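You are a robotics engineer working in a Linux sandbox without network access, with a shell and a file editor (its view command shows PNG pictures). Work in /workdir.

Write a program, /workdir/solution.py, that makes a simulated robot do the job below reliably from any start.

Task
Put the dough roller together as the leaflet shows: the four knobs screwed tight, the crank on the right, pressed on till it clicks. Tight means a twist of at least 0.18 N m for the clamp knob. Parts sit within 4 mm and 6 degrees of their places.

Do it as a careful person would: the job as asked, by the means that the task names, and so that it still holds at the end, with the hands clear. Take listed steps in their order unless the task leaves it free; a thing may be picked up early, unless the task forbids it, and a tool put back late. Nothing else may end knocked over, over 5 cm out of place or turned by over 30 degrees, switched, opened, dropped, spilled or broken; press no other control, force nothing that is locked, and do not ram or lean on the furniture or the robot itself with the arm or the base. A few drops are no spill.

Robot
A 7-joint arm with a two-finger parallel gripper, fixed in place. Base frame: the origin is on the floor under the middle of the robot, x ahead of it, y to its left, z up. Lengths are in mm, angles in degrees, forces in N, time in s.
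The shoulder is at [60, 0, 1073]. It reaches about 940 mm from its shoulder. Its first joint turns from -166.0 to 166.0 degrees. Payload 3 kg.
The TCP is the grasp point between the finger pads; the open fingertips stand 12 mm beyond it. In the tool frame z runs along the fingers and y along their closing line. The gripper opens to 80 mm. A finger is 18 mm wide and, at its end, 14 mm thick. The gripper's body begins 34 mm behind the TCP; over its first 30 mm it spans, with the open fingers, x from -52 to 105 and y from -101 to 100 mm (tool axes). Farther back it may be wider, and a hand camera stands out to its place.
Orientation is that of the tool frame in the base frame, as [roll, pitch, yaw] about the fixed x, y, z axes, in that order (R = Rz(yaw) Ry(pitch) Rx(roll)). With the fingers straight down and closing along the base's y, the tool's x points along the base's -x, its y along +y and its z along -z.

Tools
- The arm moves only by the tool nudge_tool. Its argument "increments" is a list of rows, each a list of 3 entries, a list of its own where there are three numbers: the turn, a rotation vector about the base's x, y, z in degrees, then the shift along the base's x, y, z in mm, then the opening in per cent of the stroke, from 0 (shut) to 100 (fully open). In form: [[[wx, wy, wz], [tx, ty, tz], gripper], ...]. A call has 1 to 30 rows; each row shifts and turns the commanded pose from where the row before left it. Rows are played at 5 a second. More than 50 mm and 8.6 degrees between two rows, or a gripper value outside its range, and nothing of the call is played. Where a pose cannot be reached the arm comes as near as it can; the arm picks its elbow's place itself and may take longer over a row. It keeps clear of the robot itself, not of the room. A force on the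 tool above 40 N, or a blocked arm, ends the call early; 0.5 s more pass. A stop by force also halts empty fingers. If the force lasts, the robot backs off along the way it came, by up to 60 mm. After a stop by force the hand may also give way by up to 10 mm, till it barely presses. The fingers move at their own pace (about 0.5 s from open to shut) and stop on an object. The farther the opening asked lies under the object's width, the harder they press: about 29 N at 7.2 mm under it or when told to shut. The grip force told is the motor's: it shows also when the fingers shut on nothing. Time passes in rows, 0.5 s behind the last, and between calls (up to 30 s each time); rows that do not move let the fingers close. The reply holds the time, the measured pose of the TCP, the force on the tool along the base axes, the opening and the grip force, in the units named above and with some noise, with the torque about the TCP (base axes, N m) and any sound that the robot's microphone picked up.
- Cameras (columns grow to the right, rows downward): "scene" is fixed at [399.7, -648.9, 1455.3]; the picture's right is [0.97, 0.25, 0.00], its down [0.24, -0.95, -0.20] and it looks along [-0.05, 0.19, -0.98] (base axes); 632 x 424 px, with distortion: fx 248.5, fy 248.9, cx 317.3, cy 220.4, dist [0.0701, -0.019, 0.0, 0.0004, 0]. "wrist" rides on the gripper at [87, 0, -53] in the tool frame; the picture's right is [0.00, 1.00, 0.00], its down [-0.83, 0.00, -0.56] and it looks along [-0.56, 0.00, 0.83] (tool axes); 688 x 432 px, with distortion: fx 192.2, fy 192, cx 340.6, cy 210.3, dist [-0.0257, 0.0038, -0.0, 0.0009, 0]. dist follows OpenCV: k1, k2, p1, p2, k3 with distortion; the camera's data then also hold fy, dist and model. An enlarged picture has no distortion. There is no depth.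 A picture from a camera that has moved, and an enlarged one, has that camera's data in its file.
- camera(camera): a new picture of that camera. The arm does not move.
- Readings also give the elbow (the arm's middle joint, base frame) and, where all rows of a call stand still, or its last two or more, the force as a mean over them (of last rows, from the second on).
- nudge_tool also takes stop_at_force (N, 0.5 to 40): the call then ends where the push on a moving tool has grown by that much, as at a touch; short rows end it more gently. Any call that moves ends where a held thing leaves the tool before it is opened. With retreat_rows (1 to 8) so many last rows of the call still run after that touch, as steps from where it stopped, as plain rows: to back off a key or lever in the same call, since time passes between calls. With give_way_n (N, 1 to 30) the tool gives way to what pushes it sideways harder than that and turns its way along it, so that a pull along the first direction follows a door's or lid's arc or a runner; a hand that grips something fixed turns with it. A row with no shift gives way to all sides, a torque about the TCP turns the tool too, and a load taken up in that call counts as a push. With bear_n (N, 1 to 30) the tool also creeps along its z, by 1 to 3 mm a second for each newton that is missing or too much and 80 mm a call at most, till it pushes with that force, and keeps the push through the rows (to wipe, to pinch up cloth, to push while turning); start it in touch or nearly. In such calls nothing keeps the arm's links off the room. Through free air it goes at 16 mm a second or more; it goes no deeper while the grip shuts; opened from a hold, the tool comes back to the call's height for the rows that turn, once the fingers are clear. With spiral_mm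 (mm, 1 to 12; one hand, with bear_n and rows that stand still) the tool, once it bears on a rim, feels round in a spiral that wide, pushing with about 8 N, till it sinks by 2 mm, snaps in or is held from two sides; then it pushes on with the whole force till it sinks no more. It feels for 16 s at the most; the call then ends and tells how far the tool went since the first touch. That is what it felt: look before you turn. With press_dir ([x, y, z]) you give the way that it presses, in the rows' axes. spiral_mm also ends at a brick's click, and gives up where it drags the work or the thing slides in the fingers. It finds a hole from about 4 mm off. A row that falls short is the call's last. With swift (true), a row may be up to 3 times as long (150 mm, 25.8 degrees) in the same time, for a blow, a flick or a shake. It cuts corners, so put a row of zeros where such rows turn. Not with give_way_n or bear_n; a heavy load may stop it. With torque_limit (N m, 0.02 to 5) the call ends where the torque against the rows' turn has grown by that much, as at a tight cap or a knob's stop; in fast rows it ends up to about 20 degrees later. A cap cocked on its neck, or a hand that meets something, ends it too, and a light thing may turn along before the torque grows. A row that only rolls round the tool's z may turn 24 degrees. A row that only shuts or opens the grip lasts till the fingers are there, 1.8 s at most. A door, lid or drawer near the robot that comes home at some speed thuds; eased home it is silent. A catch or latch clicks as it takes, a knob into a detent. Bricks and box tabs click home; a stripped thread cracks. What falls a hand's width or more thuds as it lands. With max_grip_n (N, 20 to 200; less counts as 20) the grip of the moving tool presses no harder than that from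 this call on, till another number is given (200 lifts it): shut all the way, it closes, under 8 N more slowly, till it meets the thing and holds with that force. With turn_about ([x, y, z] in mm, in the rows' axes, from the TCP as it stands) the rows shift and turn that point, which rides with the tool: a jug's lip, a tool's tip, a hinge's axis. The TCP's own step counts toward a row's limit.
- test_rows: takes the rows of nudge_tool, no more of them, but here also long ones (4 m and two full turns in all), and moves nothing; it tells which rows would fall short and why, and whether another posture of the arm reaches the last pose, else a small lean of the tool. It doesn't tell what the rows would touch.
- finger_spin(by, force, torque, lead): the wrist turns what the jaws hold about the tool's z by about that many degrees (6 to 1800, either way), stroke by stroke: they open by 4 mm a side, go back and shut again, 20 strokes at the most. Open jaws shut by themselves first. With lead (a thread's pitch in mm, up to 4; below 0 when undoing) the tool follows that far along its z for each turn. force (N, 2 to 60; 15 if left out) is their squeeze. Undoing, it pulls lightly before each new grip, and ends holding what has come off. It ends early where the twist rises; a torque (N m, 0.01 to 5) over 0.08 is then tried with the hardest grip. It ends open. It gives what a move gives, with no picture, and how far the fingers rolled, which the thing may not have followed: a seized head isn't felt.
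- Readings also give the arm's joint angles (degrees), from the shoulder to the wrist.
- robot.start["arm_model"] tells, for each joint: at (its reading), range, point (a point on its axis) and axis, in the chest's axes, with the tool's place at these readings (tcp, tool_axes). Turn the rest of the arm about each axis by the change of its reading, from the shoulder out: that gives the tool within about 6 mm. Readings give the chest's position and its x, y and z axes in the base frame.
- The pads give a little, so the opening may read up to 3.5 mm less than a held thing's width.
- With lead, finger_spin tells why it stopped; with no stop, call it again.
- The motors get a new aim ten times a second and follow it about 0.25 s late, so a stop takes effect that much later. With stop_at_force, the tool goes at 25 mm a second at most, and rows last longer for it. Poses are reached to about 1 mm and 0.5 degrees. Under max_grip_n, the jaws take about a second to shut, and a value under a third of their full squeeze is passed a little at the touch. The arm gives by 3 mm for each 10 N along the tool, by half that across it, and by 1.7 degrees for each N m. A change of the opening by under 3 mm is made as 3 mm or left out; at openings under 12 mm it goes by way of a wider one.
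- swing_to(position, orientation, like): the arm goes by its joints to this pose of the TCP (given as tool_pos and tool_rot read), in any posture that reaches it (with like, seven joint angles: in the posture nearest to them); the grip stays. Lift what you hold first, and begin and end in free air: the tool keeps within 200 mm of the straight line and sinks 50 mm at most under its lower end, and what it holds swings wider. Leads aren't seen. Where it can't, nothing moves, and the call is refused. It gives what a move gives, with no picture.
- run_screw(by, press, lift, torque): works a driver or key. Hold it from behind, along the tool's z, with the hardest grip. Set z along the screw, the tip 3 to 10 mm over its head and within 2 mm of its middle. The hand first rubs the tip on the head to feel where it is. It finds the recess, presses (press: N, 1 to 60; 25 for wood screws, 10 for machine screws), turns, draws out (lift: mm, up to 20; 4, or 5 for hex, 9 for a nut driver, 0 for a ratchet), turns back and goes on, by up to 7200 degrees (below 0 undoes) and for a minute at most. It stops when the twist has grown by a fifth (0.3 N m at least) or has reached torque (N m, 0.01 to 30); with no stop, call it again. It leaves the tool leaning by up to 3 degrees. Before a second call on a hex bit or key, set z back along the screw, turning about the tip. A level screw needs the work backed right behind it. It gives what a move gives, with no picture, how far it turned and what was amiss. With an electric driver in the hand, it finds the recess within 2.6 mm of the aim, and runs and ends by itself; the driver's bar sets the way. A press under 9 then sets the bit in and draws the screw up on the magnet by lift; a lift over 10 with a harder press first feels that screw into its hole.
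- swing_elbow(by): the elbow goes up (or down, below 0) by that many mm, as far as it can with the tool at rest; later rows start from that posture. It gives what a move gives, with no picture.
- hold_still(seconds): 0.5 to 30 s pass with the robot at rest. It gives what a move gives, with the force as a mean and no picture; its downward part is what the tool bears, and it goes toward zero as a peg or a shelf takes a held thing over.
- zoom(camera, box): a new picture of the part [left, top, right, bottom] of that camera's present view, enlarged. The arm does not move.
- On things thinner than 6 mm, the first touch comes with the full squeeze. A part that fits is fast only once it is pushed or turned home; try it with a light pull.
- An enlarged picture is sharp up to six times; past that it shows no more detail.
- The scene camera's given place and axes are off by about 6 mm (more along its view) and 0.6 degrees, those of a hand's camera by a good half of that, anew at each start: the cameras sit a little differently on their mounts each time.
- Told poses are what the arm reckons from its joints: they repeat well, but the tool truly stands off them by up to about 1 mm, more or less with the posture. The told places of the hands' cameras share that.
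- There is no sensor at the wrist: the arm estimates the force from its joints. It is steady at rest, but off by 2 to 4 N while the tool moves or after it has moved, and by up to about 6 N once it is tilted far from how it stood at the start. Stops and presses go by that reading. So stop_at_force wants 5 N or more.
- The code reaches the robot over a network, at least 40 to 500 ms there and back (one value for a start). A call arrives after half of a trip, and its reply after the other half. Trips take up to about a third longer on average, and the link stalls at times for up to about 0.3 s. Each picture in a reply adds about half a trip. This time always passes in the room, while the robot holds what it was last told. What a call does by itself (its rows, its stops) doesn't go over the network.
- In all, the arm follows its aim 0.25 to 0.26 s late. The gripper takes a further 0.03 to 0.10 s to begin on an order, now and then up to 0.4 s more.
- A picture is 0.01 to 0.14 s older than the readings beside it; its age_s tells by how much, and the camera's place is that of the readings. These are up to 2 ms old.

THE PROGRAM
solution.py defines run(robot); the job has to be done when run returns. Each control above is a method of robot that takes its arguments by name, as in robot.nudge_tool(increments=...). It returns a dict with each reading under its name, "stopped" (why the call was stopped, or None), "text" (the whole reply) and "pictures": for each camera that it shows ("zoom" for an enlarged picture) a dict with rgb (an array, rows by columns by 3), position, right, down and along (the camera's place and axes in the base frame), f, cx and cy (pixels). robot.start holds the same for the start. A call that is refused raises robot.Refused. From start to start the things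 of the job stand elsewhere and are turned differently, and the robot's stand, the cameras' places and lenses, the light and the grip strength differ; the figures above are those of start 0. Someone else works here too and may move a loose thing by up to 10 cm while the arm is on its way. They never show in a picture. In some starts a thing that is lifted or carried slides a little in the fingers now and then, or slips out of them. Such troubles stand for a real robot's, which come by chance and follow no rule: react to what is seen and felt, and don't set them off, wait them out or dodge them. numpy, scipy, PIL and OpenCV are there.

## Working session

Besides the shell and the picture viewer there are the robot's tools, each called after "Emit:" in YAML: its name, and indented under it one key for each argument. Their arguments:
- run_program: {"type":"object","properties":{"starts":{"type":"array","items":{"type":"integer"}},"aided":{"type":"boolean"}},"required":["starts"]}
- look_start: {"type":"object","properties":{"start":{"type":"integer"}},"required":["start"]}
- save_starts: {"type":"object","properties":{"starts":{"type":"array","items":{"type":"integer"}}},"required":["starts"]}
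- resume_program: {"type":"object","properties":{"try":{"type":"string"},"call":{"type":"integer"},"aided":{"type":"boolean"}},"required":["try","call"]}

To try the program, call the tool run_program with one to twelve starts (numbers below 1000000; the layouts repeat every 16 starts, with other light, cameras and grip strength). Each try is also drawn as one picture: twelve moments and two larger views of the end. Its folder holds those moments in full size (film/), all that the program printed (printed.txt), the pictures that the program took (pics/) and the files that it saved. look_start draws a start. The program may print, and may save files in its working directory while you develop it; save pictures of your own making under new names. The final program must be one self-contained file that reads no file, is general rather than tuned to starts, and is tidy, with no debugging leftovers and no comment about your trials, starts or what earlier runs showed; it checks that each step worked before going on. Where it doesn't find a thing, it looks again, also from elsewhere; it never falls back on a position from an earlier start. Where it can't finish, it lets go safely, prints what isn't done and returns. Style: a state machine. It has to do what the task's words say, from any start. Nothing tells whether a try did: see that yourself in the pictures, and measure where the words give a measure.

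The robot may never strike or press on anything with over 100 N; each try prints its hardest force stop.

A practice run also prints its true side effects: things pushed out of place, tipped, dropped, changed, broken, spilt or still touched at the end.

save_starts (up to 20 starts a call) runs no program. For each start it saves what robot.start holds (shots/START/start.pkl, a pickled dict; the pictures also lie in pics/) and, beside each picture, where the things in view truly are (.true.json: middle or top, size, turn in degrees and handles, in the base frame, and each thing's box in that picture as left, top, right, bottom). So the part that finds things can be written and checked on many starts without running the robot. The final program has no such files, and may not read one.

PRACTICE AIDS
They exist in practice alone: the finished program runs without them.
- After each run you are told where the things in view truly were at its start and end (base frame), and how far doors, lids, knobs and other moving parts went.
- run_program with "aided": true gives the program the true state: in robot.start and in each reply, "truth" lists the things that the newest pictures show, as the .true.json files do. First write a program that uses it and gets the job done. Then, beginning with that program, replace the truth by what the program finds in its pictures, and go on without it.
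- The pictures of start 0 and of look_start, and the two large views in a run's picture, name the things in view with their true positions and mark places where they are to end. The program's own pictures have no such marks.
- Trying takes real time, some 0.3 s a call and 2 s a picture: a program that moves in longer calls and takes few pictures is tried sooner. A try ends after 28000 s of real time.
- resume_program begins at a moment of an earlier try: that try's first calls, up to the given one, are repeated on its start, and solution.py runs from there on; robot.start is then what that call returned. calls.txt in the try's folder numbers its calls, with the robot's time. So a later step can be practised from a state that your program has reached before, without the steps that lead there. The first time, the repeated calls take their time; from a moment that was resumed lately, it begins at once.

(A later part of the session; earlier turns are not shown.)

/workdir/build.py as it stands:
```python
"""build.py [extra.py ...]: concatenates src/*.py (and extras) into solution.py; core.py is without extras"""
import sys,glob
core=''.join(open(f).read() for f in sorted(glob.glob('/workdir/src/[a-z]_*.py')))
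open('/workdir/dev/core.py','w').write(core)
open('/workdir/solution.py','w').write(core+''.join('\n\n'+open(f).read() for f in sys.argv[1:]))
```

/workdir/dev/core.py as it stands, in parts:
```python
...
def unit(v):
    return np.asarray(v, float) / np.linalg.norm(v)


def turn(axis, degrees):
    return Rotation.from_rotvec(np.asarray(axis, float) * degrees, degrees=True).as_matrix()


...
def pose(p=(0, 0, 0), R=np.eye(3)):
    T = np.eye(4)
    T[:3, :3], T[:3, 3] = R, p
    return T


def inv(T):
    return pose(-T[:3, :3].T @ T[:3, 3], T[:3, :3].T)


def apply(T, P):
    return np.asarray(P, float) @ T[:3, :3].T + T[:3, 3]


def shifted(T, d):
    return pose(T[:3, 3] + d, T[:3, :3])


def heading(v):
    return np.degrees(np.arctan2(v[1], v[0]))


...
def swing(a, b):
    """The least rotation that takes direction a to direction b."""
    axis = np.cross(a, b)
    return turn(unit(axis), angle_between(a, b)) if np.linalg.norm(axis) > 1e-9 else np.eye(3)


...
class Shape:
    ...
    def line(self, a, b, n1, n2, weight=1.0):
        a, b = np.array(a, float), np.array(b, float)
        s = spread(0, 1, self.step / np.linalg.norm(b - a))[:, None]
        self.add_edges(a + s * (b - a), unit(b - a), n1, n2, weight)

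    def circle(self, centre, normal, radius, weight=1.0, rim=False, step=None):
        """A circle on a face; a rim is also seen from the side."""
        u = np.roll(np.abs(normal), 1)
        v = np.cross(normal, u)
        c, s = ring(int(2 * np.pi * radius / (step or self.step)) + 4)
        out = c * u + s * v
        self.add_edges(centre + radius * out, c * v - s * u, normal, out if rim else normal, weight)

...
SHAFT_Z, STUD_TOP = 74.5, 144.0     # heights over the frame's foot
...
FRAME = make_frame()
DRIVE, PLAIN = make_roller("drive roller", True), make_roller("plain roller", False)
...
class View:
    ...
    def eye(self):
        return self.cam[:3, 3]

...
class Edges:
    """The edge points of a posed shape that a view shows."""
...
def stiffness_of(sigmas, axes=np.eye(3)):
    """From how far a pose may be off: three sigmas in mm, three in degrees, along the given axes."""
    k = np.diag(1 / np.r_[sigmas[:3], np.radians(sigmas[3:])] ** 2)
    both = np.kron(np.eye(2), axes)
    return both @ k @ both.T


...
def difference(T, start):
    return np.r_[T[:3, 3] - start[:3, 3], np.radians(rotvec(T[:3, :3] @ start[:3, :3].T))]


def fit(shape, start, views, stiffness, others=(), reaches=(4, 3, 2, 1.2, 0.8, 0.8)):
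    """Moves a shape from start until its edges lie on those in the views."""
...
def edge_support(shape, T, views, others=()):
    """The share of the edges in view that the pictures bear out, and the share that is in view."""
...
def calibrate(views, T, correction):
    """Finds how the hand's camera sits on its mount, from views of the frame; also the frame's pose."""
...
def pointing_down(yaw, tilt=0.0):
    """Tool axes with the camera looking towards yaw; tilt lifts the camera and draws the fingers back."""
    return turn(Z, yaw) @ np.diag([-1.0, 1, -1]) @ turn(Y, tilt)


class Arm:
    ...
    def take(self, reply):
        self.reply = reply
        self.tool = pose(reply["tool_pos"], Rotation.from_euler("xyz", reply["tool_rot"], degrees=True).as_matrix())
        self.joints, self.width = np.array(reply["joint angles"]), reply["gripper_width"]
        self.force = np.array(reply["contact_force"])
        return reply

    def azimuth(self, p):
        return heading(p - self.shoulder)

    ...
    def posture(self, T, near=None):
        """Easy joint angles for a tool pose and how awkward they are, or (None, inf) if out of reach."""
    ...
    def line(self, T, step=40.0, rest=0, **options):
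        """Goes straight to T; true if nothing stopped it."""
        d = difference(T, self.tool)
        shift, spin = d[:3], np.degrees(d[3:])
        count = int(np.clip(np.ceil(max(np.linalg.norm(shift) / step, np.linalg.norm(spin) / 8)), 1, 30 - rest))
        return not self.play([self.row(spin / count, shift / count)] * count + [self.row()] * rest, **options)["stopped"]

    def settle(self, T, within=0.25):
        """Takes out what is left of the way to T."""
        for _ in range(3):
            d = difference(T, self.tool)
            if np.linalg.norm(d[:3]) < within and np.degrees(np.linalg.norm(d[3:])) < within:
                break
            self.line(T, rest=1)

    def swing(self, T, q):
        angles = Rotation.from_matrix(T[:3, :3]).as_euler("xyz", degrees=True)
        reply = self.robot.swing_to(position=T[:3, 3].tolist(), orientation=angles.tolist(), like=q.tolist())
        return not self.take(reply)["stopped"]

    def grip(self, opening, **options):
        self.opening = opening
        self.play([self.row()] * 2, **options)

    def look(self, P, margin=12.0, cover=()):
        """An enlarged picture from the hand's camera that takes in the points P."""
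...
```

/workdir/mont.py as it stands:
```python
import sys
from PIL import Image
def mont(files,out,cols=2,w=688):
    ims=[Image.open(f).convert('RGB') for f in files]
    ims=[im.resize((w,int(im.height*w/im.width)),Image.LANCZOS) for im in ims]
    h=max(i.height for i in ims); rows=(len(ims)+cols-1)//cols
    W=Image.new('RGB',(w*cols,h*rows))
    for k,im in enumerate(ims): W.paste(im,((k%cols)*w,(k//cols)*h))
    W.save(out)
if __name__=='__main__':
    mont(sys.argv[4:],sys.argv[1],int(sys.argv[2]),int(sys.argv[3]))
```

```bash
cd /workdir && python3 - <<'E'
import json,glob,numpy as np
for k in range(16):
    L=json.load(open(f'shots/{k}/pics/000_scene.true.json'))['things']
    out=[]
    for t in L:
        p=t['centre']
        r=np.hypot(p[0]-60,p[1]); az=np.degrees(np.arctan2(p[1],p[0]-60))
        n={'roller frame':'F','drive roller':'D','plain roller':'P','tall bearing block':'T','top bearing block':'U','clamp knob':'k','crank':'C','parts board':'B','leaflet':'L'}[t['name']]
        if n in 'k':
            out.append('k r%d z%d%s'%(r,p[2],' t%d'%t['tilt'] if t['tilt'] else ''))
        else: out.append('%s r%d az%d y%d%s'%(n,r,az,(t['yaw']-az+180)%360-180,' t%d'%t['tilt'] if t['tilt'] else ''))
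    print(k,' | '.join(out))
E
python3 mont.py pics/all.png 4 474 $(for k in $(seq 0 15); do echo shots/$k/pics/000_scene.png; done)
```

```text
0 F r581 az-49 y15 | D r701 az-24 y-99 t90 | P r710 az-18 y-105 t90 | T r666 az-64 y144 | U r569 az-67 y-73 | T r784 az-68 y-176 | U r576 az-73 y-31 | k r617 z758 | k r647 z758 | k r684 z758 | k r695 z758 | C r740 az-75 y-135 t90 | B r688 az-71 y-63
1 F r439 az77 y-96 | D r541 az112 y-97 t90 | P r549 az121 y-106 t90 | T r677 az61 y22 | U r634 az52 y-27 | T r555 az59 y83 | U r500 az49 y117 | k r526 z758 | k r567 z758 | k r573 z758 | k r605 z758 | C r724 az49 y85 t106 | B r572 az51 y-47 | L r839 az91 y-93
2 F r573 az48 y-96 | D r681 az68 y-110 t90 | P r704 az74 y-116 t90 | T r734 az21 y-65 | U r588 az26 y-71 | T r803 az27 y-42 t8 | U r670 az29 y-124 | k r595 z758 | k r660 z758 | k r698 z758 | k r714 z750 | C r789 az18 y-145 t90 | B r673 az21 y-66
3 F r499 az3 y110 | D r621 az29 y-115 t90 | P r652 az36 y-122 t90 | T r734 az-17 y159 t9 | U r522 az-20 y-69 | T r705 az-24 y107 | U r563 az-25 y-49 | k r537 z758 | k r568 z758 | k r587 z758 | k r615 z758 | C r757 az-28 y-93 t80
4 F r463 az49 y-98 | D r600 az77 y-132 t90 | P r651 az83 y-138 t90 | T r572 az25 y44 | U r476 az28 y-69 | T r672 az28 y167 | U r498 az22 y-63 | k r498 z758 | k r526 z758 | k r553 z758 | k r624 z758 | C r647 az18 y-30 t103 | B r563 az23 y-64
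5 F r560 az-3 y-93 | D r568 az19 y-101 t90 | P r581 az27 y-109 t90 | T r690 az-22 y-72 | U r577 az-30 y-51 | T r706 az-32 y65 | U r618 az-25 y-150 | k r569 z758 | k r632 z758 | k r642 z758 | k r724 z758 | C r794 az-33 y-87 t90 | B r657 az-33 y-56
6 F r558 az-44 y-113 | D r663 az-23 y-109 t90 | P r685 az-16 y-116 t90 | T r681 az-74 y114 | U r577 az-66 y-29 | T r797 az-70 y160 t8 | U r578 az-73 y-61 | k r575 z758 | k r612 z758 | k r676 z758 | k r654 z758 | C r730 az-76 y31 | B r642 az-73 y-61
7 F r628 az-43 y94 | D r725 az-21 y-118 t90 | P r758 az-15 y-124 t90 | T r704 az-59 y3 | U r632 az-60 y-74 | T r861 az-60 y-75 t90 | U r648 az-65 y-69 | k r636 z758 | k r653 z758 | k r689 z758 | k r728 z750 | C r814 az-72 y61 t103
8 F r587 az83 y80 | D r611 az105 y-117 t90 | P r645 az111 y-123 t90 | T r832 az59 y145 | U r588 az57 y136 | T r744 az65 y-130 | U r679 az58 y4 | k r657 z758 | k r692 z758 | k r743 z758 | k r737 z758 | C r834 az54 y-154 t90
9 F r521 az-56 y75 | D r628 az-32 y-97 t90 | P r635 az-25 y-104 t90 | T r699 az-72 y-60 | U r598 az-78 y-54 | T r723 az-79 y-58 | U r796 az-73 y165 t10 | k r614 z758 | k r679 z758 | k r682 z758 | k r719 z758 | C r785 az-82 y39 | B r694 az-80 y-52
10 F r548 az58 y-108 | D r657 az79 y-133 t90 | P r708 az84 y-138 t90 | T r597 az32 y-54 | U r465 az34 y-79 | T r673 az35 y20 | U r463 az29 y112 | k r454 z758 | k r489 z758 | k r582 z758 | k r627 z750 | C r623 az22 y22 | B r543 az27 y-72
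11 F r579 az71 y-51 | D r818 az87 y-116 t90 | P r847 az92 y-121 t90 | T r662 az51 y-60 | U r511 az51 y-96 | T r627 az45 y-90 | U r545 az44 y38 | k r474 z758 | k r511 z758 | k r615 z758 | k r626 z750 | C r689 az36 y94 t90
12 F r620 az58 y-92 | D r705 az75 y-116 t90 | P r737 az81 y-122 t90 | T r773 az36 y4 | U r516 az33 y-71 | T r714 az30 y-130 | U r691 az38 y-104 | k r585 z758 | k r616 z750 | k r610 z758 | k r642 z758 | C r741 az22 y-139 t78 | B r639 az29 y-74
13 F r551 az93 y-74 | D r631 az116 y-106 t90 | P r649 az123 y-113 t90 | T r649 az65 y178 | U r546 az66 y-66 | T r743 az65 y74 | U r523 az58 y-51 | k r580 z758 | k r614 z751 t7 | k r586 z758 | k r661 z758 | C r724 az56 y-132 t90Traceback (most recent call last):
  File "<stdin>", line 8, in <module>
KeyError: 'roller cradle'
```

```bash
cd /workdir && python3 - <<'E'
import json,glob,numpy as np
for k in (14,15):
    L=json.load(open(f'shots/{k}/pics/000_scene.true.json'))['things']
    out=[]
    for t in L:
        p=t['centre']
        r=np.hypot(p[0]-60,p[1]); az=np.degrees(np.arctan2(p[1],p[0]-60))
        n={'roller frame':'F','drive roller':'D','plain roller':'P','tall bearing block':'T','top bearing block':'U','clamp knob':'k','crank':'C','parts board':'B','leaflet':'L'}.get(t['name'],t['name'])
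        if n=='roller cradle': print(t)
        if n in 'k':
            out.append('k r%d z%d%s'%(r,p[2],' t%d'%t['tilt'] if t['tilt'] else ''))
        else: out.append('%s r%d az%d y%d%s'%(n,r,az,(t['yaw']-az+180)%360-180,' t%d'%t['tilt'] if t['tilt'] else ''))
    print(k,' | '.join(out))
E
ls pics/all.png
```

```text
{'name': 'roller cradle', 'centre': [144.0, 625.0, 747.0], 'size': [160.0, 250.0, 15.0], 'yaw': -64.0, 'tilt': 0, 'foot_top_z': [740.0, 755.0], 'box': [360, 296, 480, 405]}
14 F r466 az60 y-104 | D r596 az80 y-144 t90 | P r658 az84 y-148 t90 | T r545 az30 y-75 | U r651 az27 y43 | T r561 az24 y-69 | U r424 az27 y98 | k r445 z758 | k r476 z758 | k r494 z758 | k r552 z750 | C r573 az15 y-91 t90 | roller cradle r630 az82 y-146
15 F r518 az54 y-82 | D r651 az77 y-121 t90 | P r688 az83 y-127 t90 | T r628 az32 y-102 | U r512 az31 y-155 | T r713 az25 y-151 t90 | U r496 az22 y-67 | k r487 z758 | k r516 z758 | k r538 z758 | k r584 z758 | C r716 az16 y71 t100
pics/all.png
```

View /workdir/pics/all.png

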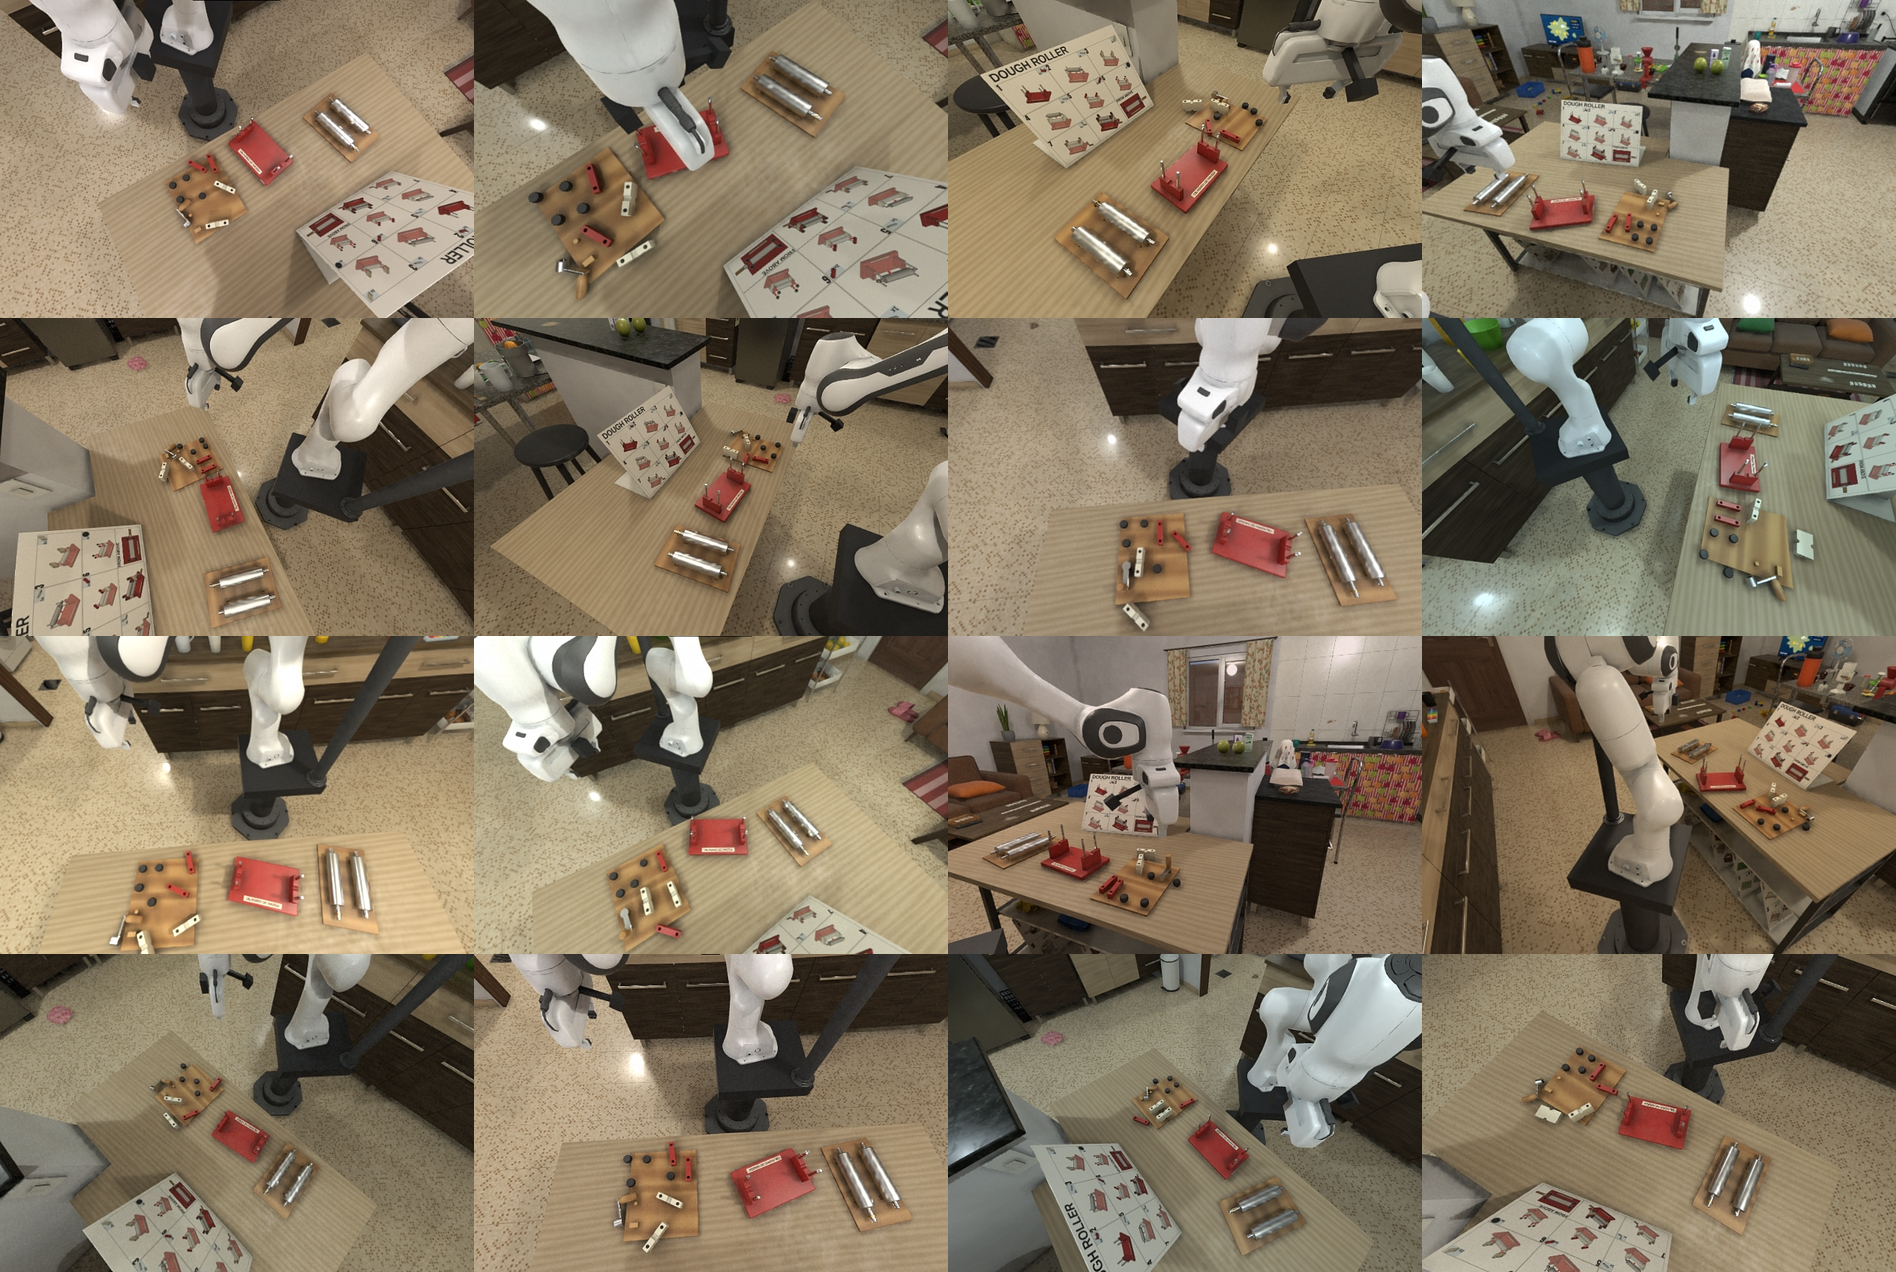

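```bash
cd /workdir && cat > dev/xlib.py <<'E'
import sys,pickle,time
sys.path.insert(0,'/workdir/dev')
from core import *
np.set_printoptions(precision=2,suppress=True,linewidth=160)
def truth(reply,name):
    t=reply['truth']
    if isinstance(t,dict): t=t.get('things',t)
    return [x for x in t if x['name']==name]
def show(T): return '%s %s'%(T[:3,3],Rotation.from_matrix(T[:3,:3]).as_euler('xyz',degrees=True))
def overlay(view,items,name=None,scale=1):
    im=cv2.resize(view.rgb[...,::-1].copy(),None,fx=scale,fy=scale,interpolation=cv2.INTER_CUBIC)
    for shape,T in items:
        e=Edges(view,shape,T,[(s,U) for s,U in items if U is not T])
        for uv in e.uv:
            cv2.circle(im,tuple(np.round(((uv+0.5)*scale-0.5)*16).astype(int)),12,(0,255,0),-1,cv2.LINE_AA,4)
    if name: cv2.imwrite(name,im)
    return im
def view_pose(target,yaw,tilt,dist,off=-0.2):
    R=pointing_down(yaw,tilt)
    d=unit([off,0,1.])
    return pose(np.array(target)-R@d*dist-R@np.array([87,0,-53.]),R)
def go(arm,T,tag=''):
    q,c=arm.posture(T)
    t=arm.reply['t']; w=time.time()
    arm.swing(T,q)
    d=difference(T,arm.tool)
    print('swing',tag,'dt %.1f real %.1f'%(arm.reply['t']-t,time.time()-w),'err',d[:3],np.degrees(d[3:]),'q',arm.joints,'want',q)
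def say(arm,tag):
    r=arm.reply
    print(tag,'t',r['t'],'p',arm.tool[:3,3],'F',r['contact_force'],'M',r['wrist_torque'],'w',r['gripper_width'],r['grip_force'],'stopped',r['stopped'])
    extra=[l for l in r['text'].split('\n') if not any(l.startswith(k) for k in ('t:','tool_pos','tool_rot','contact_force','wrist_torque','gripper_width','grip_force','joint angles','elbow','chest','truth'))]
    if extra: print('   ',' | '.join(extra)[:600])
def frame_points(F):
    return apply(F,[(x,y,z) for x in(-110,110) for y in(-70,70) for z in (0,20)]+[(x,y,144) for x in(-88,88) for y in(-27,27)])
def calib(arm,F):
    az=arm.azimuth(F[:3,3]); views=[]
    for yaw,tilt,dist in ((0,0,290),(85,10,260),(-85,10,260),(170,0,260),(0,30,260)):
        go(arm,view_pose(F[:3,3]+50*Z,az+yaw,tilt,dist))
        views.append(arm.look(frame_points(F)))
    F,arm.correction=calibrate(views,F,np.eye(4))
    print('frame',show(F),'corr',show(arm.correction))
    for v in views:
        U=fit(FRAME,F,[v],stiffness_of((5,5,.01,.01,.01,2)),reaches=(2,1,1)); print('  single',difference(U,F)[:3],np.degrees(difference(U,F)[5]),edge_support(FRAME,F,[v]))
    return F,views
E
cat > solution.py <<'E'
import sys
sys.path.insert(0,'/workdir/dev')
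from xlib import *
def run(robot):
    arm=Arm(robot)
    f=truth(robot.start,'roller frame')[0]; d=truth(robot.start,'drive roller')[0]
    F=pose((*f['centre'][:2],740),turn(Z,f['yaw']))
    F,views=calib(arm,F)
    for k,v in enumerate(views): overlay(v,[(FRAME,F)],'cal%d.png'%k)
    # roller
    c=np.array(d['centre']); best=None
    go(arm,view_pose(c,arm.azimuth(c)+80,0,230))
    v=arm.look(c+np.array([[x,y,0] for x in(-100,100) for y in (-100,100)]))
    for s in (90,-90):
        R=turn(Z,d['yaw']+s); T=pose(c-9*R[:,0],R)
        T=fit(DRIVE,T,[v],stiffness_of((5,5,.3,.01,.2,3),R)); sup=edge_support(DRIVE,T,[v]); print('roller',s,show(T),sup)
        if best is None or sup[0]>best[0]: best=(sup[0],T)
    D=best[1]; overlay(v,[(DRIVE,D)],'roller.png')
    yaw=heading(D[:3,0])
    opts=[]
    for y in (yaw,yaw+180):
        G=pose(D[:3,3]+2*Z,pointing_down(y)); E=F@pose((0,0,SHAFT_Z))@inv(D)@G
        opts.append((arm.posture(G)[1]+arm.posture(E)[1],y)); print(opts[-1])
    G=pose(D[:3,3]+2*Z,pointing_down(min(opts)[1]))
    go(arm,shifted(G,70*Z)); arm.opening=62
    arm.line(G,rest=1); say(arm,'down'); arm.settle(G); say(arm,'settled')
    arm.take(robot.hold_still(seconds=0.5)); say(arm,'still')
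    arm.grip(0); say(arm,'gripped')
    H=inv(arm.tool)@D
    arm.line(shifted(G,170*Z),rest=3); say(arm,'lifted')
    v=arm.look(apply(arm.tool@H,[(-110,-25,0),(110,25,0),(110,-25,0),(-110,25,0)])); 
    H2=inv(v.tool)@fit(DRIVE,v.tool@H,[v],stiffness_of((3,1,3,.01,3,.5),(v.tool@H)[:3,:3])); print('in hand',show(H),'->',show(H2)); overlay(v,[(DRIVE,v.tool@H2)],'held.png')
    E=F@pose((0,0,SHAFT_Z))@inv(H2)
    go(arm,shifted(E,130*Z)); arm.settle(shifted(E,100*Z)); say(arm,'over')
    v=arm.look(frame_points(F),cover=[(DRIVE,H2)])
    U=fit(FRAME,F,[v],stiffness_of((3,3,.3,.01,.01,1)),reaches=(2,1,1)); print('frame again',difference(U,F)); overlay(v,[(FRAME,U)],'over.png')
    E=U@pose((0,0,SHAFT_Z))@inv(H2)
    arm.line(shifted(E,20*Z),step=15,rest=1); arm.settle(shifted(E,20*Z)); say(arm,'near')
    v=arm.look(frame_points(F),cover=[(DRIVE,H2)]); overlay(v,[(FRAME,U),(DRIVE,v.tool@H2)],'near.png')
    arm.line(shifted(E,-4*Z),step=3,stop_at_force=8); say(arm,'in'); print(E[:3,3])
    arm.grip(55); say(arm,'open')
    arm.line(shifted(E,130*Z),rest=1)
    v=arm.look(frame_points(F)); overlay(v,[(FRAME,U),(DRIVE,U@pose((0,0,SHAFT_Z)))],'done.png')
    pickle.dump(dict(F=F,corr=arm.correction),open('state.pkl','wb'))
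E
python3 build.py >/dev/null 2>&1; git init -q 2>/dev/null; ls
```

```text
build.py
dev
mont.py
pics
runs
shots
solution.py
src
start0
```

```bash
cd /workdir && cat > build.py <<'E'
"""build.py [experiment.py]: concatenates src/*.py into dev/core.py; solution.py becomes that, or the experiment"""
import sys,glob
core=''.join(open(f).read() for f in sorted(glob.glob('/workdir/src/[a-z]_*.py')))
open('/workdir/dev/core.py','w').write(core)
if sys.argv[1:]!=['-']:
    open('/workdir/solution.py','w').write(open(sys.argv[1]).read() if sys.argv[1:] else core)
E
cat > dev/e1.py <<'E'
import sys
sys.path.insert(0,'/workdir/dev')
from xlib import *
def run(robot):
    arm=Arm(robot)
    f=truth(robot.start,'roller frame')[0]; d=truth(robot.start,'drive roller')[0]
    F=pose((*f['centre'][:2],740),turn(Z,f['yaw']))
    F,views=calib(arm,F)
    for k,v in enumerate(views): overlay(v,[(FRAME,F)],'cal%d.png'%k)
    pickle.dump(dict(F=F,corr=arm.correction),open('state.pkl','wb'))
    c=np.array(d['centre']); best=None
    go(arm,view_pose(c,arm.azimuth(c)+80,0,230))
    v=arm.look(c+np.array([[x,y,0] for x in(-100,100) for y in (-100,100)]))
    for s in (90,-90):
        R=turn(Z,d['yaw']+s); T=pose(c-9*R[:,0],R)
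        T=fit(DRIVE,T,[v],stiffness_of((5,5,.3,.01,.2,3),R)); sup=edge_support(DRIVE,T,[v]); print('roller',s,show(T),sup)
        if best is None or sup[0]>best[0]: best=(sup[0],T)
    D=best[1]; overlay(v,[(DRIVE,D)],'roller.png')
    yaw=heading(D[:3,0])
    opts=[]
    for y in (yaw,yaw+180):
        G=pose(D[:3,3]+2*Z,pointing_down(y)); E=F@pose((0,0,SHAFT_Z))@inv(D)@G
        opts.append((arm.posture(G)[1]+arm.posture(E)[1],y)); print(opts[-1])
    G=pose(D[:3,3]+2*Z,pointing_down(min(opts)[1]))
    go(arm,shifted(G,70*Z)); arm.opening=62
    arm.line(G,rest=1); say(arm,'down'); arm.settle(G); say(arm,'settled')
    arm.take(robot.hold_still(seconds=0.5)); say(arm,'still')
    arm.grip(0); say(arm,'gripped')
    H=inv(arm.tool)@D
    arm.line(shifted(G,170*Z),rest=3); say(arm,'lifted')
    v=arm.look(apply(arm.tool@H,[(-110,-25,0),(110,25,0),(110,-25,0),(-110,25,0)])); 
    H2=inv(v.tool)@fit(DRIVE,v.tool@H,[v],stiffness_of((3,1,3,.01,3,.5),(v.tool@H)[:3,:3])); print('in hand',show(H),'->',show(H2)); overlay(v,[(DRIVE,v.tool@H2)],'held.png')
    E=F@pose((0,0,SHAFT_Z))@inv(H2)
    go(arm,shifted(E,130*Z)); arm.settle(shifted(E,100*Z)); say(arm,'over')
    v=arm.look(frame_points(F),cover=[(DRIVE,H2)])
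    U=fit(FRAME,F,[v],stiffness_of((3,3,.3,.01,.01,1)),reaches=(2,1,1)); print('frame again',difference(U,F)); overlay(v,[(FRAME,U)],'over.png')
    E=U@pose((0,0,SHAFT_Z))@inv(H2)
    arm.line(shifted(E,20*Z),step=15,rest=1); arm.settle(shifted(E,20*Z)); say(arm,'near')
    v=arm.look(frame_points(F),cover=[(DRIVE,H2)]); overlay(v,[(FRAME,U),(DRIVE,v.tool@H2)],'near.png')
    arm.line(shifted(E,-4*Z),step=3,stop_at_force=8); say(arm,'in'); print(E[:3,3])
    arm.grip(55); say(arm,'open')
    arm.line(shifted(E,130*Z),rest=1)
    v=arm.look(frame_points(F)); overlay(v,[(FRAME,U),(DRIVE,U@pose((0,0,SHAFT_Z)))],'done.png')
E
python3 build.py dev/e1.py; rm -rf .git
```

```text
(no output)
```

Emit:
run_program:
  starts: [5]
  aided: true

```text
start 5: the program crashed; ended at 16 s after 8 calls; force stops 0; side effects: none; picture: runs/008_start5/film.png
truly, at the start (base frame, mm): roller frame middle [620.0, -30.0, 812.0], turned -97.0 degrees; drive roller middle [595.0, 193.0, 768.0], turned -82.0 degrees; plain roller middle [574.0, 271.0, 768.0], turned -82.0 degrees; tall bearing block middle [697.0, -266.0, 769.0], turned -95.0 degrees; top bearing block middle [556.0, -296.0, 758.0], turned -82.0 degrees; tall bearing block middle [658.0, -377.0, 769.0], turned 33.0 degrees; top bearing block middle [618.0, -267.0, 758.0], turned -176.0 degrees; clamp knob middle [509.0, -350.0, 758.0], turned 3.0 degrees; clamp knob middle [515.0, -440.0, 758.0], turned -90.0 degrees; clamp knob middle [573.0, -386.0, 758.0], turned -90.0 degrees; clamp knob middle [625.0, -454.0, 758.0], turned 33.0 degrees; crank middle [720.0, -443.0, 756.0], turned -121.0 degrees; parts board middle [610.0, -360.0, 751.0], turned -90.0 degrees
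truly, at the end (base frame, mm): roller frame middle [620.0, -30.0, 812.0], turned -97.0 degrees; drive roller middle [595.0, 193.0, 768.0], turned -82.0 degrees; plain roller middle [574.0, 271.0, 768.0], turned -82.0 degrees; tall bearing block middle [697.0, -266.0, 769.0], turned -95.0 degrees; top bearing block middle [556.0, -296.0, 758.0], turned -82.0 degrees; tall bearing block middle [658.0, -377.0, 769.0], turned 33.0 degrees; top bearing block middle [618.0, -267.0, 758.0], turned -176.0 degrees; clamp knob middle [509.0, -350.0, 758.0], turned 3.0 degrees; clamp knob middle [515.0, -440.0, 758.0], turned -90.0 degrees; clamp knob middle [573.0, -386.0, 758.0], turned -90.0 degrees; clamp knob middle [625.0, -454.0, 758.0], turned 33.0 degrees; roller cradle middle [590.0, 234.0, 747.0], turned -82.0 degrees; parts board middle [610.0, -360.0, 751.0], turned -90.0 degrees; leaflet middle [978.0, -88.0, 873.0], turned -90.0 degrees
swing  dt 2.1 real 1.5 err [-0.32 -0.31 -0.23] [-0.01 -0.1   0.03] q [ -8.9  10.2   6.1 113.   -1.3  57.    1. ] want [ -9.69  10.15   6.94 113.15  -1.46  56.78   1.  ]
swing  dt 2.8 real 1.8 err [-0.   -0.17  0.03] [ 0.2  -0.03 -0.17] q [ -2.2  11.1   9.1 117.6 -14.3  54.8 -66.8] want [ -1.41  11.11   8.14 117.6  -13.8   54.77 -67.  ]
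swing  dt 4.3 real 3.1 err [0.38 0.51 0.33] [-0.1  -0.    0.23] q [-12.6  11.    0.  117.7  12.1  54.4  68.3] want [-16.84  11.01   4.44 117.71  10.9   54.31  69.  ]
swing  dt 6.8 real 4.5 err [0.22 0.34 0.35] [-0.12 -0.07 -0.07] q [  27.1    2.   -29.7  128.9    1.4   49.4 -170.5] want [  42.32    2.5   -44.9   128.85    2.32   49.4  -171.  ]
Traceback (most recent call last):
  File "solution.py", line 8, in run
    F,views=calib(arm,F)
            ~~~~~^^^^^^^
  File "/workdir/dev/xlib.py", line 38, in calib
    go(arm,view_pose(F[:3,3]+50*Z,az+yaw,tilt,dist))
    ~~^^^^^^^^^^^^^^^^^^^^^^^^^^^^^^^^^^^^^^^^^^^^^^
  File "/workdir/dev/xlib.py", line 25, in go
    arm.swing(T,q)
    ~~~~~~~~~^^^^^
  File "/workdir/dev/core.py", line 595, in swing
    reply = self.robot.swing_to(position=T[:3, 3].tolist(), orientation=angles.tolist(), like=q.tolist())
                                                                                              ^^^^^^^^
AttributeError: 'NoneType' object has no attribute 'tolist'
```

```bash
cd /workdir && sed -i 's/(170,0,260),(0,30,260)/(0,-25,260)/' dev/xlib.py
```

```text
(no output)
```

Emit:
run_program:
  starts: [5]
  aided: true

```text
start 5: the program ran to its end; ended at 46 s after 33 calls; force stops 0; side effects: none; picture: runs/009_start5/film.png
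truly, at the start (base frame, mm): roller frame middle [620.0, -30.0, 812.0], turned -97.0 degrees; drive roller middle [595.0, 193.0, 768.0], turned -82.0 degrees; plain roller middle [574.0, 271.0, 768.0], turned -82.0 degrees; tall bearing block middle [697.0, -266.0, 769.0], turned -95.0 degrees; top bearing block middle [556.0, -296.0, 758.0], turned -82.0 degrees; tall bearing block middle [658.0, -377.0, 769.0], turned 33.0 degrees; top bearing block middle [618.0, -267.0, 758.0], turned -176.0 degrees; clamp knob middle [509.0, -350.0, 758.0], turned 3.0 degrees; clamp knob middle [515.0, -440.0, 758.0], turned -90.0 degrees; clamp knob middle [573.0, -386.0, 758.0], turned -90.0 degrees; clamp knob middle [625.0, -454.0, 758.0], turned 33.0 degrees; crank middle [720.0, -443.0, 756.0], turned -121.0 degrees; parts board middle [610.0, -360.0, 751.0], turned -90.0 degrees
truly, at the end (base frame, mm): roller frame middle [620.0, -30.0, 812.0], turned -97.0 degrees; drive roller middle [620.0, -39.0, 815.0], turned -7.0 degrees; plain roller middle [574.0, 271.0, 768.0], turned 99.0 degrees; tall bearing block middle [697.0, -266.0, 769.0], turned -95.0 degrees; top bearing block middle [556.0, -296.0, 758.0], turned -82.0 degrees; tall bearing block middle [658.0, -377.0, 769.0], turned 33.0 degrees; top bearing block middle [618.0, -267.0, 758.0], turned -176.0 degrees; clamp knob middle [509.0, -350.0, 758.0], turned 3.0 degrees; clamp knob middle [515.0, -440.0, 758.0], turned -90.0 degrees; clamp knob middle [573.0, -386.0, 758.0], turned -90.0 degrees; clamp knob middle [625.0, -454.0, 758.0], turned 33.0 degrees; crank middle [720.0, -443.0, 756.0], turned -121.0 degrees; roller cradle middle [590.0, 232.0, 747.0], turned -81.0 degrees; leaflet middle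 [978.0, -88.0, 873.0], turned -90.0 degrees; parts board middle [610.0, -360.0, 751.0], turned -90.0 degrees
5.4] want [ 20.27  14.4    3.76 120.28  -1.31  45.36 -75.  ]
roller 90 [584.83 190.98 768.  ] [-0.   -0.    8.25] (np.float64(0.24999440749493101), np.float64(0.9371074698295927))
roller -90 [603.05 193.65 767.97] [   0.      0.01 -171.74] (np.float64(0.2283720664764943), np.float64(0.9456397971475573))
(np.float64(0.0007284852615153873), np.float64(8.245771434211635))
(np.float64(0.000728485261515392), np.float64(188.24577143421163))
swing  dt 3.3 real 2.2 err [-0.07  0.28  0.6 ] [-0.07 -0.21  0.15] q [ 17.7  23.2   2.2 125.3  -1.4  31.7  12.8] want [ 17.51  23.09   2.4  125.47  -1.8   31.47  13.  ]
down t 19.9 p [585.1 191.2 770.1] F [0.6, -0.4, -0.4] M [0.04, 0.14, 0.04] w 62.0 0.1 stopped None
    joints allow a turn about the tool's z of: [150.0, -260.0]
settled t 23.1 p [585.2 190.8 770.2] F [-0.4, -0.1, -0.5] M [-0.09, 0.01, -0.02] w 62.0 0.1 stopped None
    joints allow a turn about the tool's z of: [150.0, -260.0]
still t 24.2 p [585.2 190.8 770.1] F [-0.4, -0.1, -0.5] M [-0.08, 0.02, -0.01] w 62.0 0.1 stopped None
    mean force: [-0.38, -0.09, -0.49]
gripped t 25.5 p [585.2 190.8 770.2] F [0.1, 0.3, -0.4] M [-0.02, -0.21, -0.06] w 39.6 30.0 stopped None
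    mean force: [-0.69, 0.73, -0.24] | joints allow a turn about the tool's z of: [150.0, -260.0]
lifted t 27.8 p [584.8 191.1 940.2] F [2.6, -0.2, -4.0] M [0.0, 0.24, 0.02] w 39.4 30.2 stopped None
    mean force: [2.1, -0.34, -3.77] | joints allow a turn about the tool's z of: [110.0, -230.0]
in hand [0.35 0.25 2.2 ] [-179.8    -0.2  -179.45] -> [0.1  0.77 5.39] [-179.8    -0.59 -179.74]
swing  dt 3.1 real 3.2 err [ 0.13 -0.01 -0.21] [ 0.21 -0.02  0.1 ] q [  5.5  10.9  -8.5 123.5   1.1  45.9  92.7] want [  1.94  10.94  -4.89 123.42   0.48  45.92  93.  ]
over t 34.2 p [619.7 -29.4 921.9] F [0.9, -0.9, -4.4] M [0.05, 0.05, -0.1] w 39.4 30.0 stopped None
    joints allow a turn about the tool's z of: [30.0, -340.0]
frame again [-0.26  0.51 -0.    0.   -0.   -0.  ]
near t 39.9 p [619.1 -29.1 840.5] F [0.4, 0.7, -4.8] M [-0.18, 0.12, 0.06] w 39.4 29.4 stopped None
    joints allow a turn about the tool's z of: [60.0, -340.0]
in t 42.4 p [619.6 -29.1 817.8] F [0.8, -0.2, -4.4] M [0.04, -0.03, 0.04] w 39.4 30.0 stopped None
    joints allow a turn about the tool's z of: [60.0, -340.0]
[619.26 -28.7  821.18]
open t 43.7 p [619.6 -29.1 817.9] F [-0.3, 0.0, -0.9] M [-0.09, 0.04, 0.1] w 55.4 0.1 stopped None
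    mean force: [-0.14, -0.1, -1.53] | joints allow a turn about the tool's z of: [60.0, -340.0]
```

```bash
cd /workdir/runs/009_start5 && head -20 printed.txt; python3 ../../mont.py ../../pics/m.png 3 640 cal0.png cal1.png roller.png held.png over.png near.png
```

```text
swing  dt 2.1 real 1.5 err [-0.32 -0.31 -0.23] [-0.01 -0.1   0.03] q [ -8.9  10.2   6.1 113.   -1.3  57.    1. ] want [ -9.69  10.15   6.94 113.15  -1.46  56.78   1.  ]
swing  dt 2.9 real 1.8 err [-0.4   0.23  0.03] [0.   0.   0.13] q [ -2.5  11.2   9.2 117.5 -14.1  54.9 -66.7] want [ -1.41  11.11   8.14 117.6  -13.8   54.77 -67.  ]
swing  dt 4.3 real 3.3 err [ 0.38 -0.19 -0.37] [ 0.11 -0.19  0.1 ] q [-13.2  11.    0.7 117.6  11.6  54.7  68.7] want [-16.84  11.01   4.44 117.71  10.9   54.31  69.  ]
swing  dt 2.7 real 1.8 err [-0.24 -0.28 -0.35] [ 0.01  0.1  -0.17] q [ -0.3  -6.8  -3.  150.   -1.   11.7   0.6] want [  0.06  -6.78  -3.33 149.95  -1.36  11.82   1.  ]
frame [620.27 -29.25 741.29] [ -0.     0.   -96.46] corr [-0.02 -2.01  3.44] [ 0.14  0.03 -0.12]
  single [ 0.11  0.79 -0.  ] 0.022653465860275133 (np.float64(0.22693656059320902), np.float64(0.8710124811129965))
  single [-0.07 -0.64  0.  ] -0.027689735388198317 (np.float64(0.39095831778105994), np.float64(0.8213407939169779))
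  single [-0.03 -0.09 -0.  ] 0.08320115870271524 (np.float64(0.4675708557021719), np.float64(0.818993980331728))
  single [0.07 0.89 0.  ] -0.01442654110602218 (np.float64(0.26707771707157074), np.float64(0.9744678750618982))
swing  dt 3.3 real 2.2 err [ 0.54 -0.62  0.23] [-0.2  -0.03 -0.26] q [ 20.5  14.3   3.6 120.4  -1.   45.2 -75.4] want [ 20.27  14.4    3.76 120.28  -1.31  45.36 -75.  ]
roller 90 [584.83 190.98 768.  ] [-0.   -0.    8.25] (np.float64(0.24999440749493101), np.float64(0.9371074698295927))
roller -90 [603.05 193.65 767.97] [   0.      0.01 -171.74] (np.float64(0.2283720664764943), np.float64(0.9456397971475573))
(np.float64(0.0007284852615153873), np.float64(8.245771434211635))
(np.float64(0.000728485261515392), np.float64(188.24577143421163))
swing  dt 3.3 real 2.2 err [-0.07  0.28  0.6 ] [-0.07 -0.21  0.15] q [ 17.7  23.2   2.2 125.3  -1.4  31.7  12.8] want [ 17.51  23.09   2.4  125.47  -1.8   31.47  13.  ]
down t 19.9 p [585.1 191.2 770.1] F [0.6, -0.4, -0.4] M [0.04, 0.14, 0.04] w 62.0 0.1 stopped None
    joints allow a turn about the tool's z of: [150.0, -260.0]
settled t 23.1 p [585.2 190.8 770.2] F [-0.4, -0.1, -0.5] M [-0.09, 0.01, -0.02] w 62.0 0.1 stopped None
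    joints allow a turn about the tool's z of: [150.0, -260.0]
still t 24.2 p [585.2 190.8 770.1] F [-0.4, -0.1, -0.5] M [-0.08, 0.02, -0.01] w 62.0 0.1 stopped None
```

View /workdir/pics/m.png

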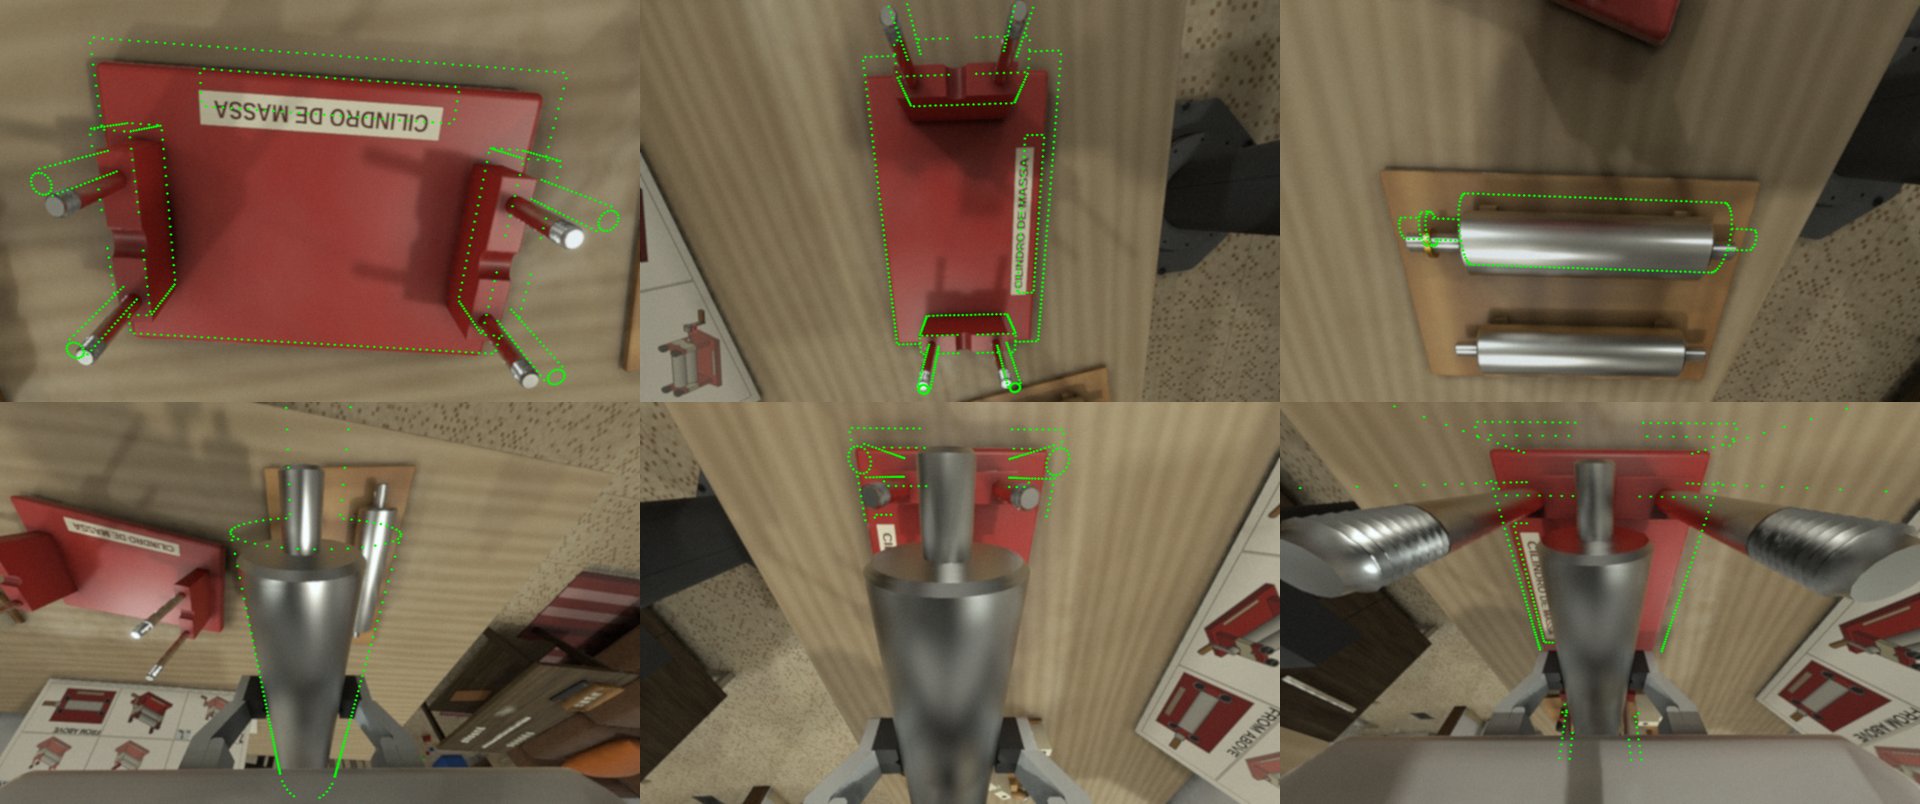

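```bash
cd /workdir && cat > dev/e2.py <<'E'
import sys
sys.path.insert(0,'/workdir/dev')
from xlib import *
def run(robot):
    arm=Arm(robot); log=[]; 
    things=truth(robot.start,'roller frame')
    t=robot.start['truth']; t=t.get('things',t) if isinstance(t,dict) else t
    f=things[0]
    F=pose((*f['centre'][:2],740),turn(Z,f['yaw']))
    h,w=robot.start['pictures']['scene']['rgb'].shape[:2]
    log.append(dict(tag='scene',pic=robot.zoom(camera='scene',box=[0,0,w,h])['pictures']['zoom']))
    zoom=robot.zoom
    class R2:
        def __getattr__(s,k): return getattr(robot,k)
        def zoom(s,**kw):
            r=robot.zoom(**kw); s.pic=r['pictures']['zoom']; s.truth=r['truth']; s.box=kw['box']; return r
    arm.robot=R2()
    def snap(tag,P,**kw):
        v=arm.look(np.array(P),**kw); log.append(dict(tag=tag,pic=arm.robot.pic,tool=v.tool,told=arm.tool,w=arm.width,q=arm.joints,truth=arm.robot.truth,box=arm.robot.box))
    def tryto(Ts):
        for T in Ts:
            q,c=arm.posture(T)
            if c<3:
                try: arm.swing(T,q); return True
                except robot.Refused as e: print('refused',e)
        return False
    az=arm.azimuth(F[:3,3]); R=np.linalg.norm((F[:3,3]-arm.shoulder)[:2])
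    def polar(r,a,z): return np.array([60+r*np.cos(np.radians(a)),r*np.sin(np.radians(a)),z])
    for da in (0,-27,27):
        Rt=pointing_down(az+da,10)
        if tryto([pose(polar(R+dr,az+da,1130)-Rt@np.array([87,0,-53.]),Rt) for dr in (30,0,-30,-60,-90)]):
            snap('survey',[polar(R+dr,az+da,740)+s*turn(Z,az+da)@Y for dr in(-130,330) for s in (-300,300)],margin=0)
    for yaw,tilt,dist in ((90,15,270),(90,-20,270),(0,-25,270),(-90,-20,270),(-90,15,270)):
        if tryto([view_pose(F[:3,3]+50*Z,az+yaw,tilt,dist,-0.3)]): snap('calib',frame_points(F),margin=25)
    for th in sorted(t,key=lambda th:-arm.azimuth(np.array(th['centre']))):
        if th['name'] in('roller frame','leaflet','parts board','roller cradle'): continue
        c=np.array(th['centre']); a=arm.azimuth(c); s=max(th['size'])/2
        P=c+np.array([[x,y,0] for x in(-s,s) for y in (-s,s)])
        up=shifted(arm.tool,Z*max(0,900-arm.tool[2,3])); arm.line(up)
        if tryto([view_pose(c,a,tl,220,-0.3) for tl in (0,-10,-20,-30)]): snap('near',P,margin=45)
        if 'roller' in th['name'] or np.random.rand()<0.3: continue
        y=(th['yaw']+90-a+90)%180-90+a
        Ts=[]
        for tl in (0,10,20,30):
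            Rt=turn(turn(Z,a)@Y,-tl)@pointing_down(y); Ts.append(pose(c-65*Rt[:,2],Rt))
        if tryto(Ts): snap('close',P,margin=15)
    pickle.dump(dict(log=log,start={k:v for k,v in robot.start.items()}),open('log.pkl','wb'))
E
python3 build.py dev/e2.py
```

```text
(no output)
```

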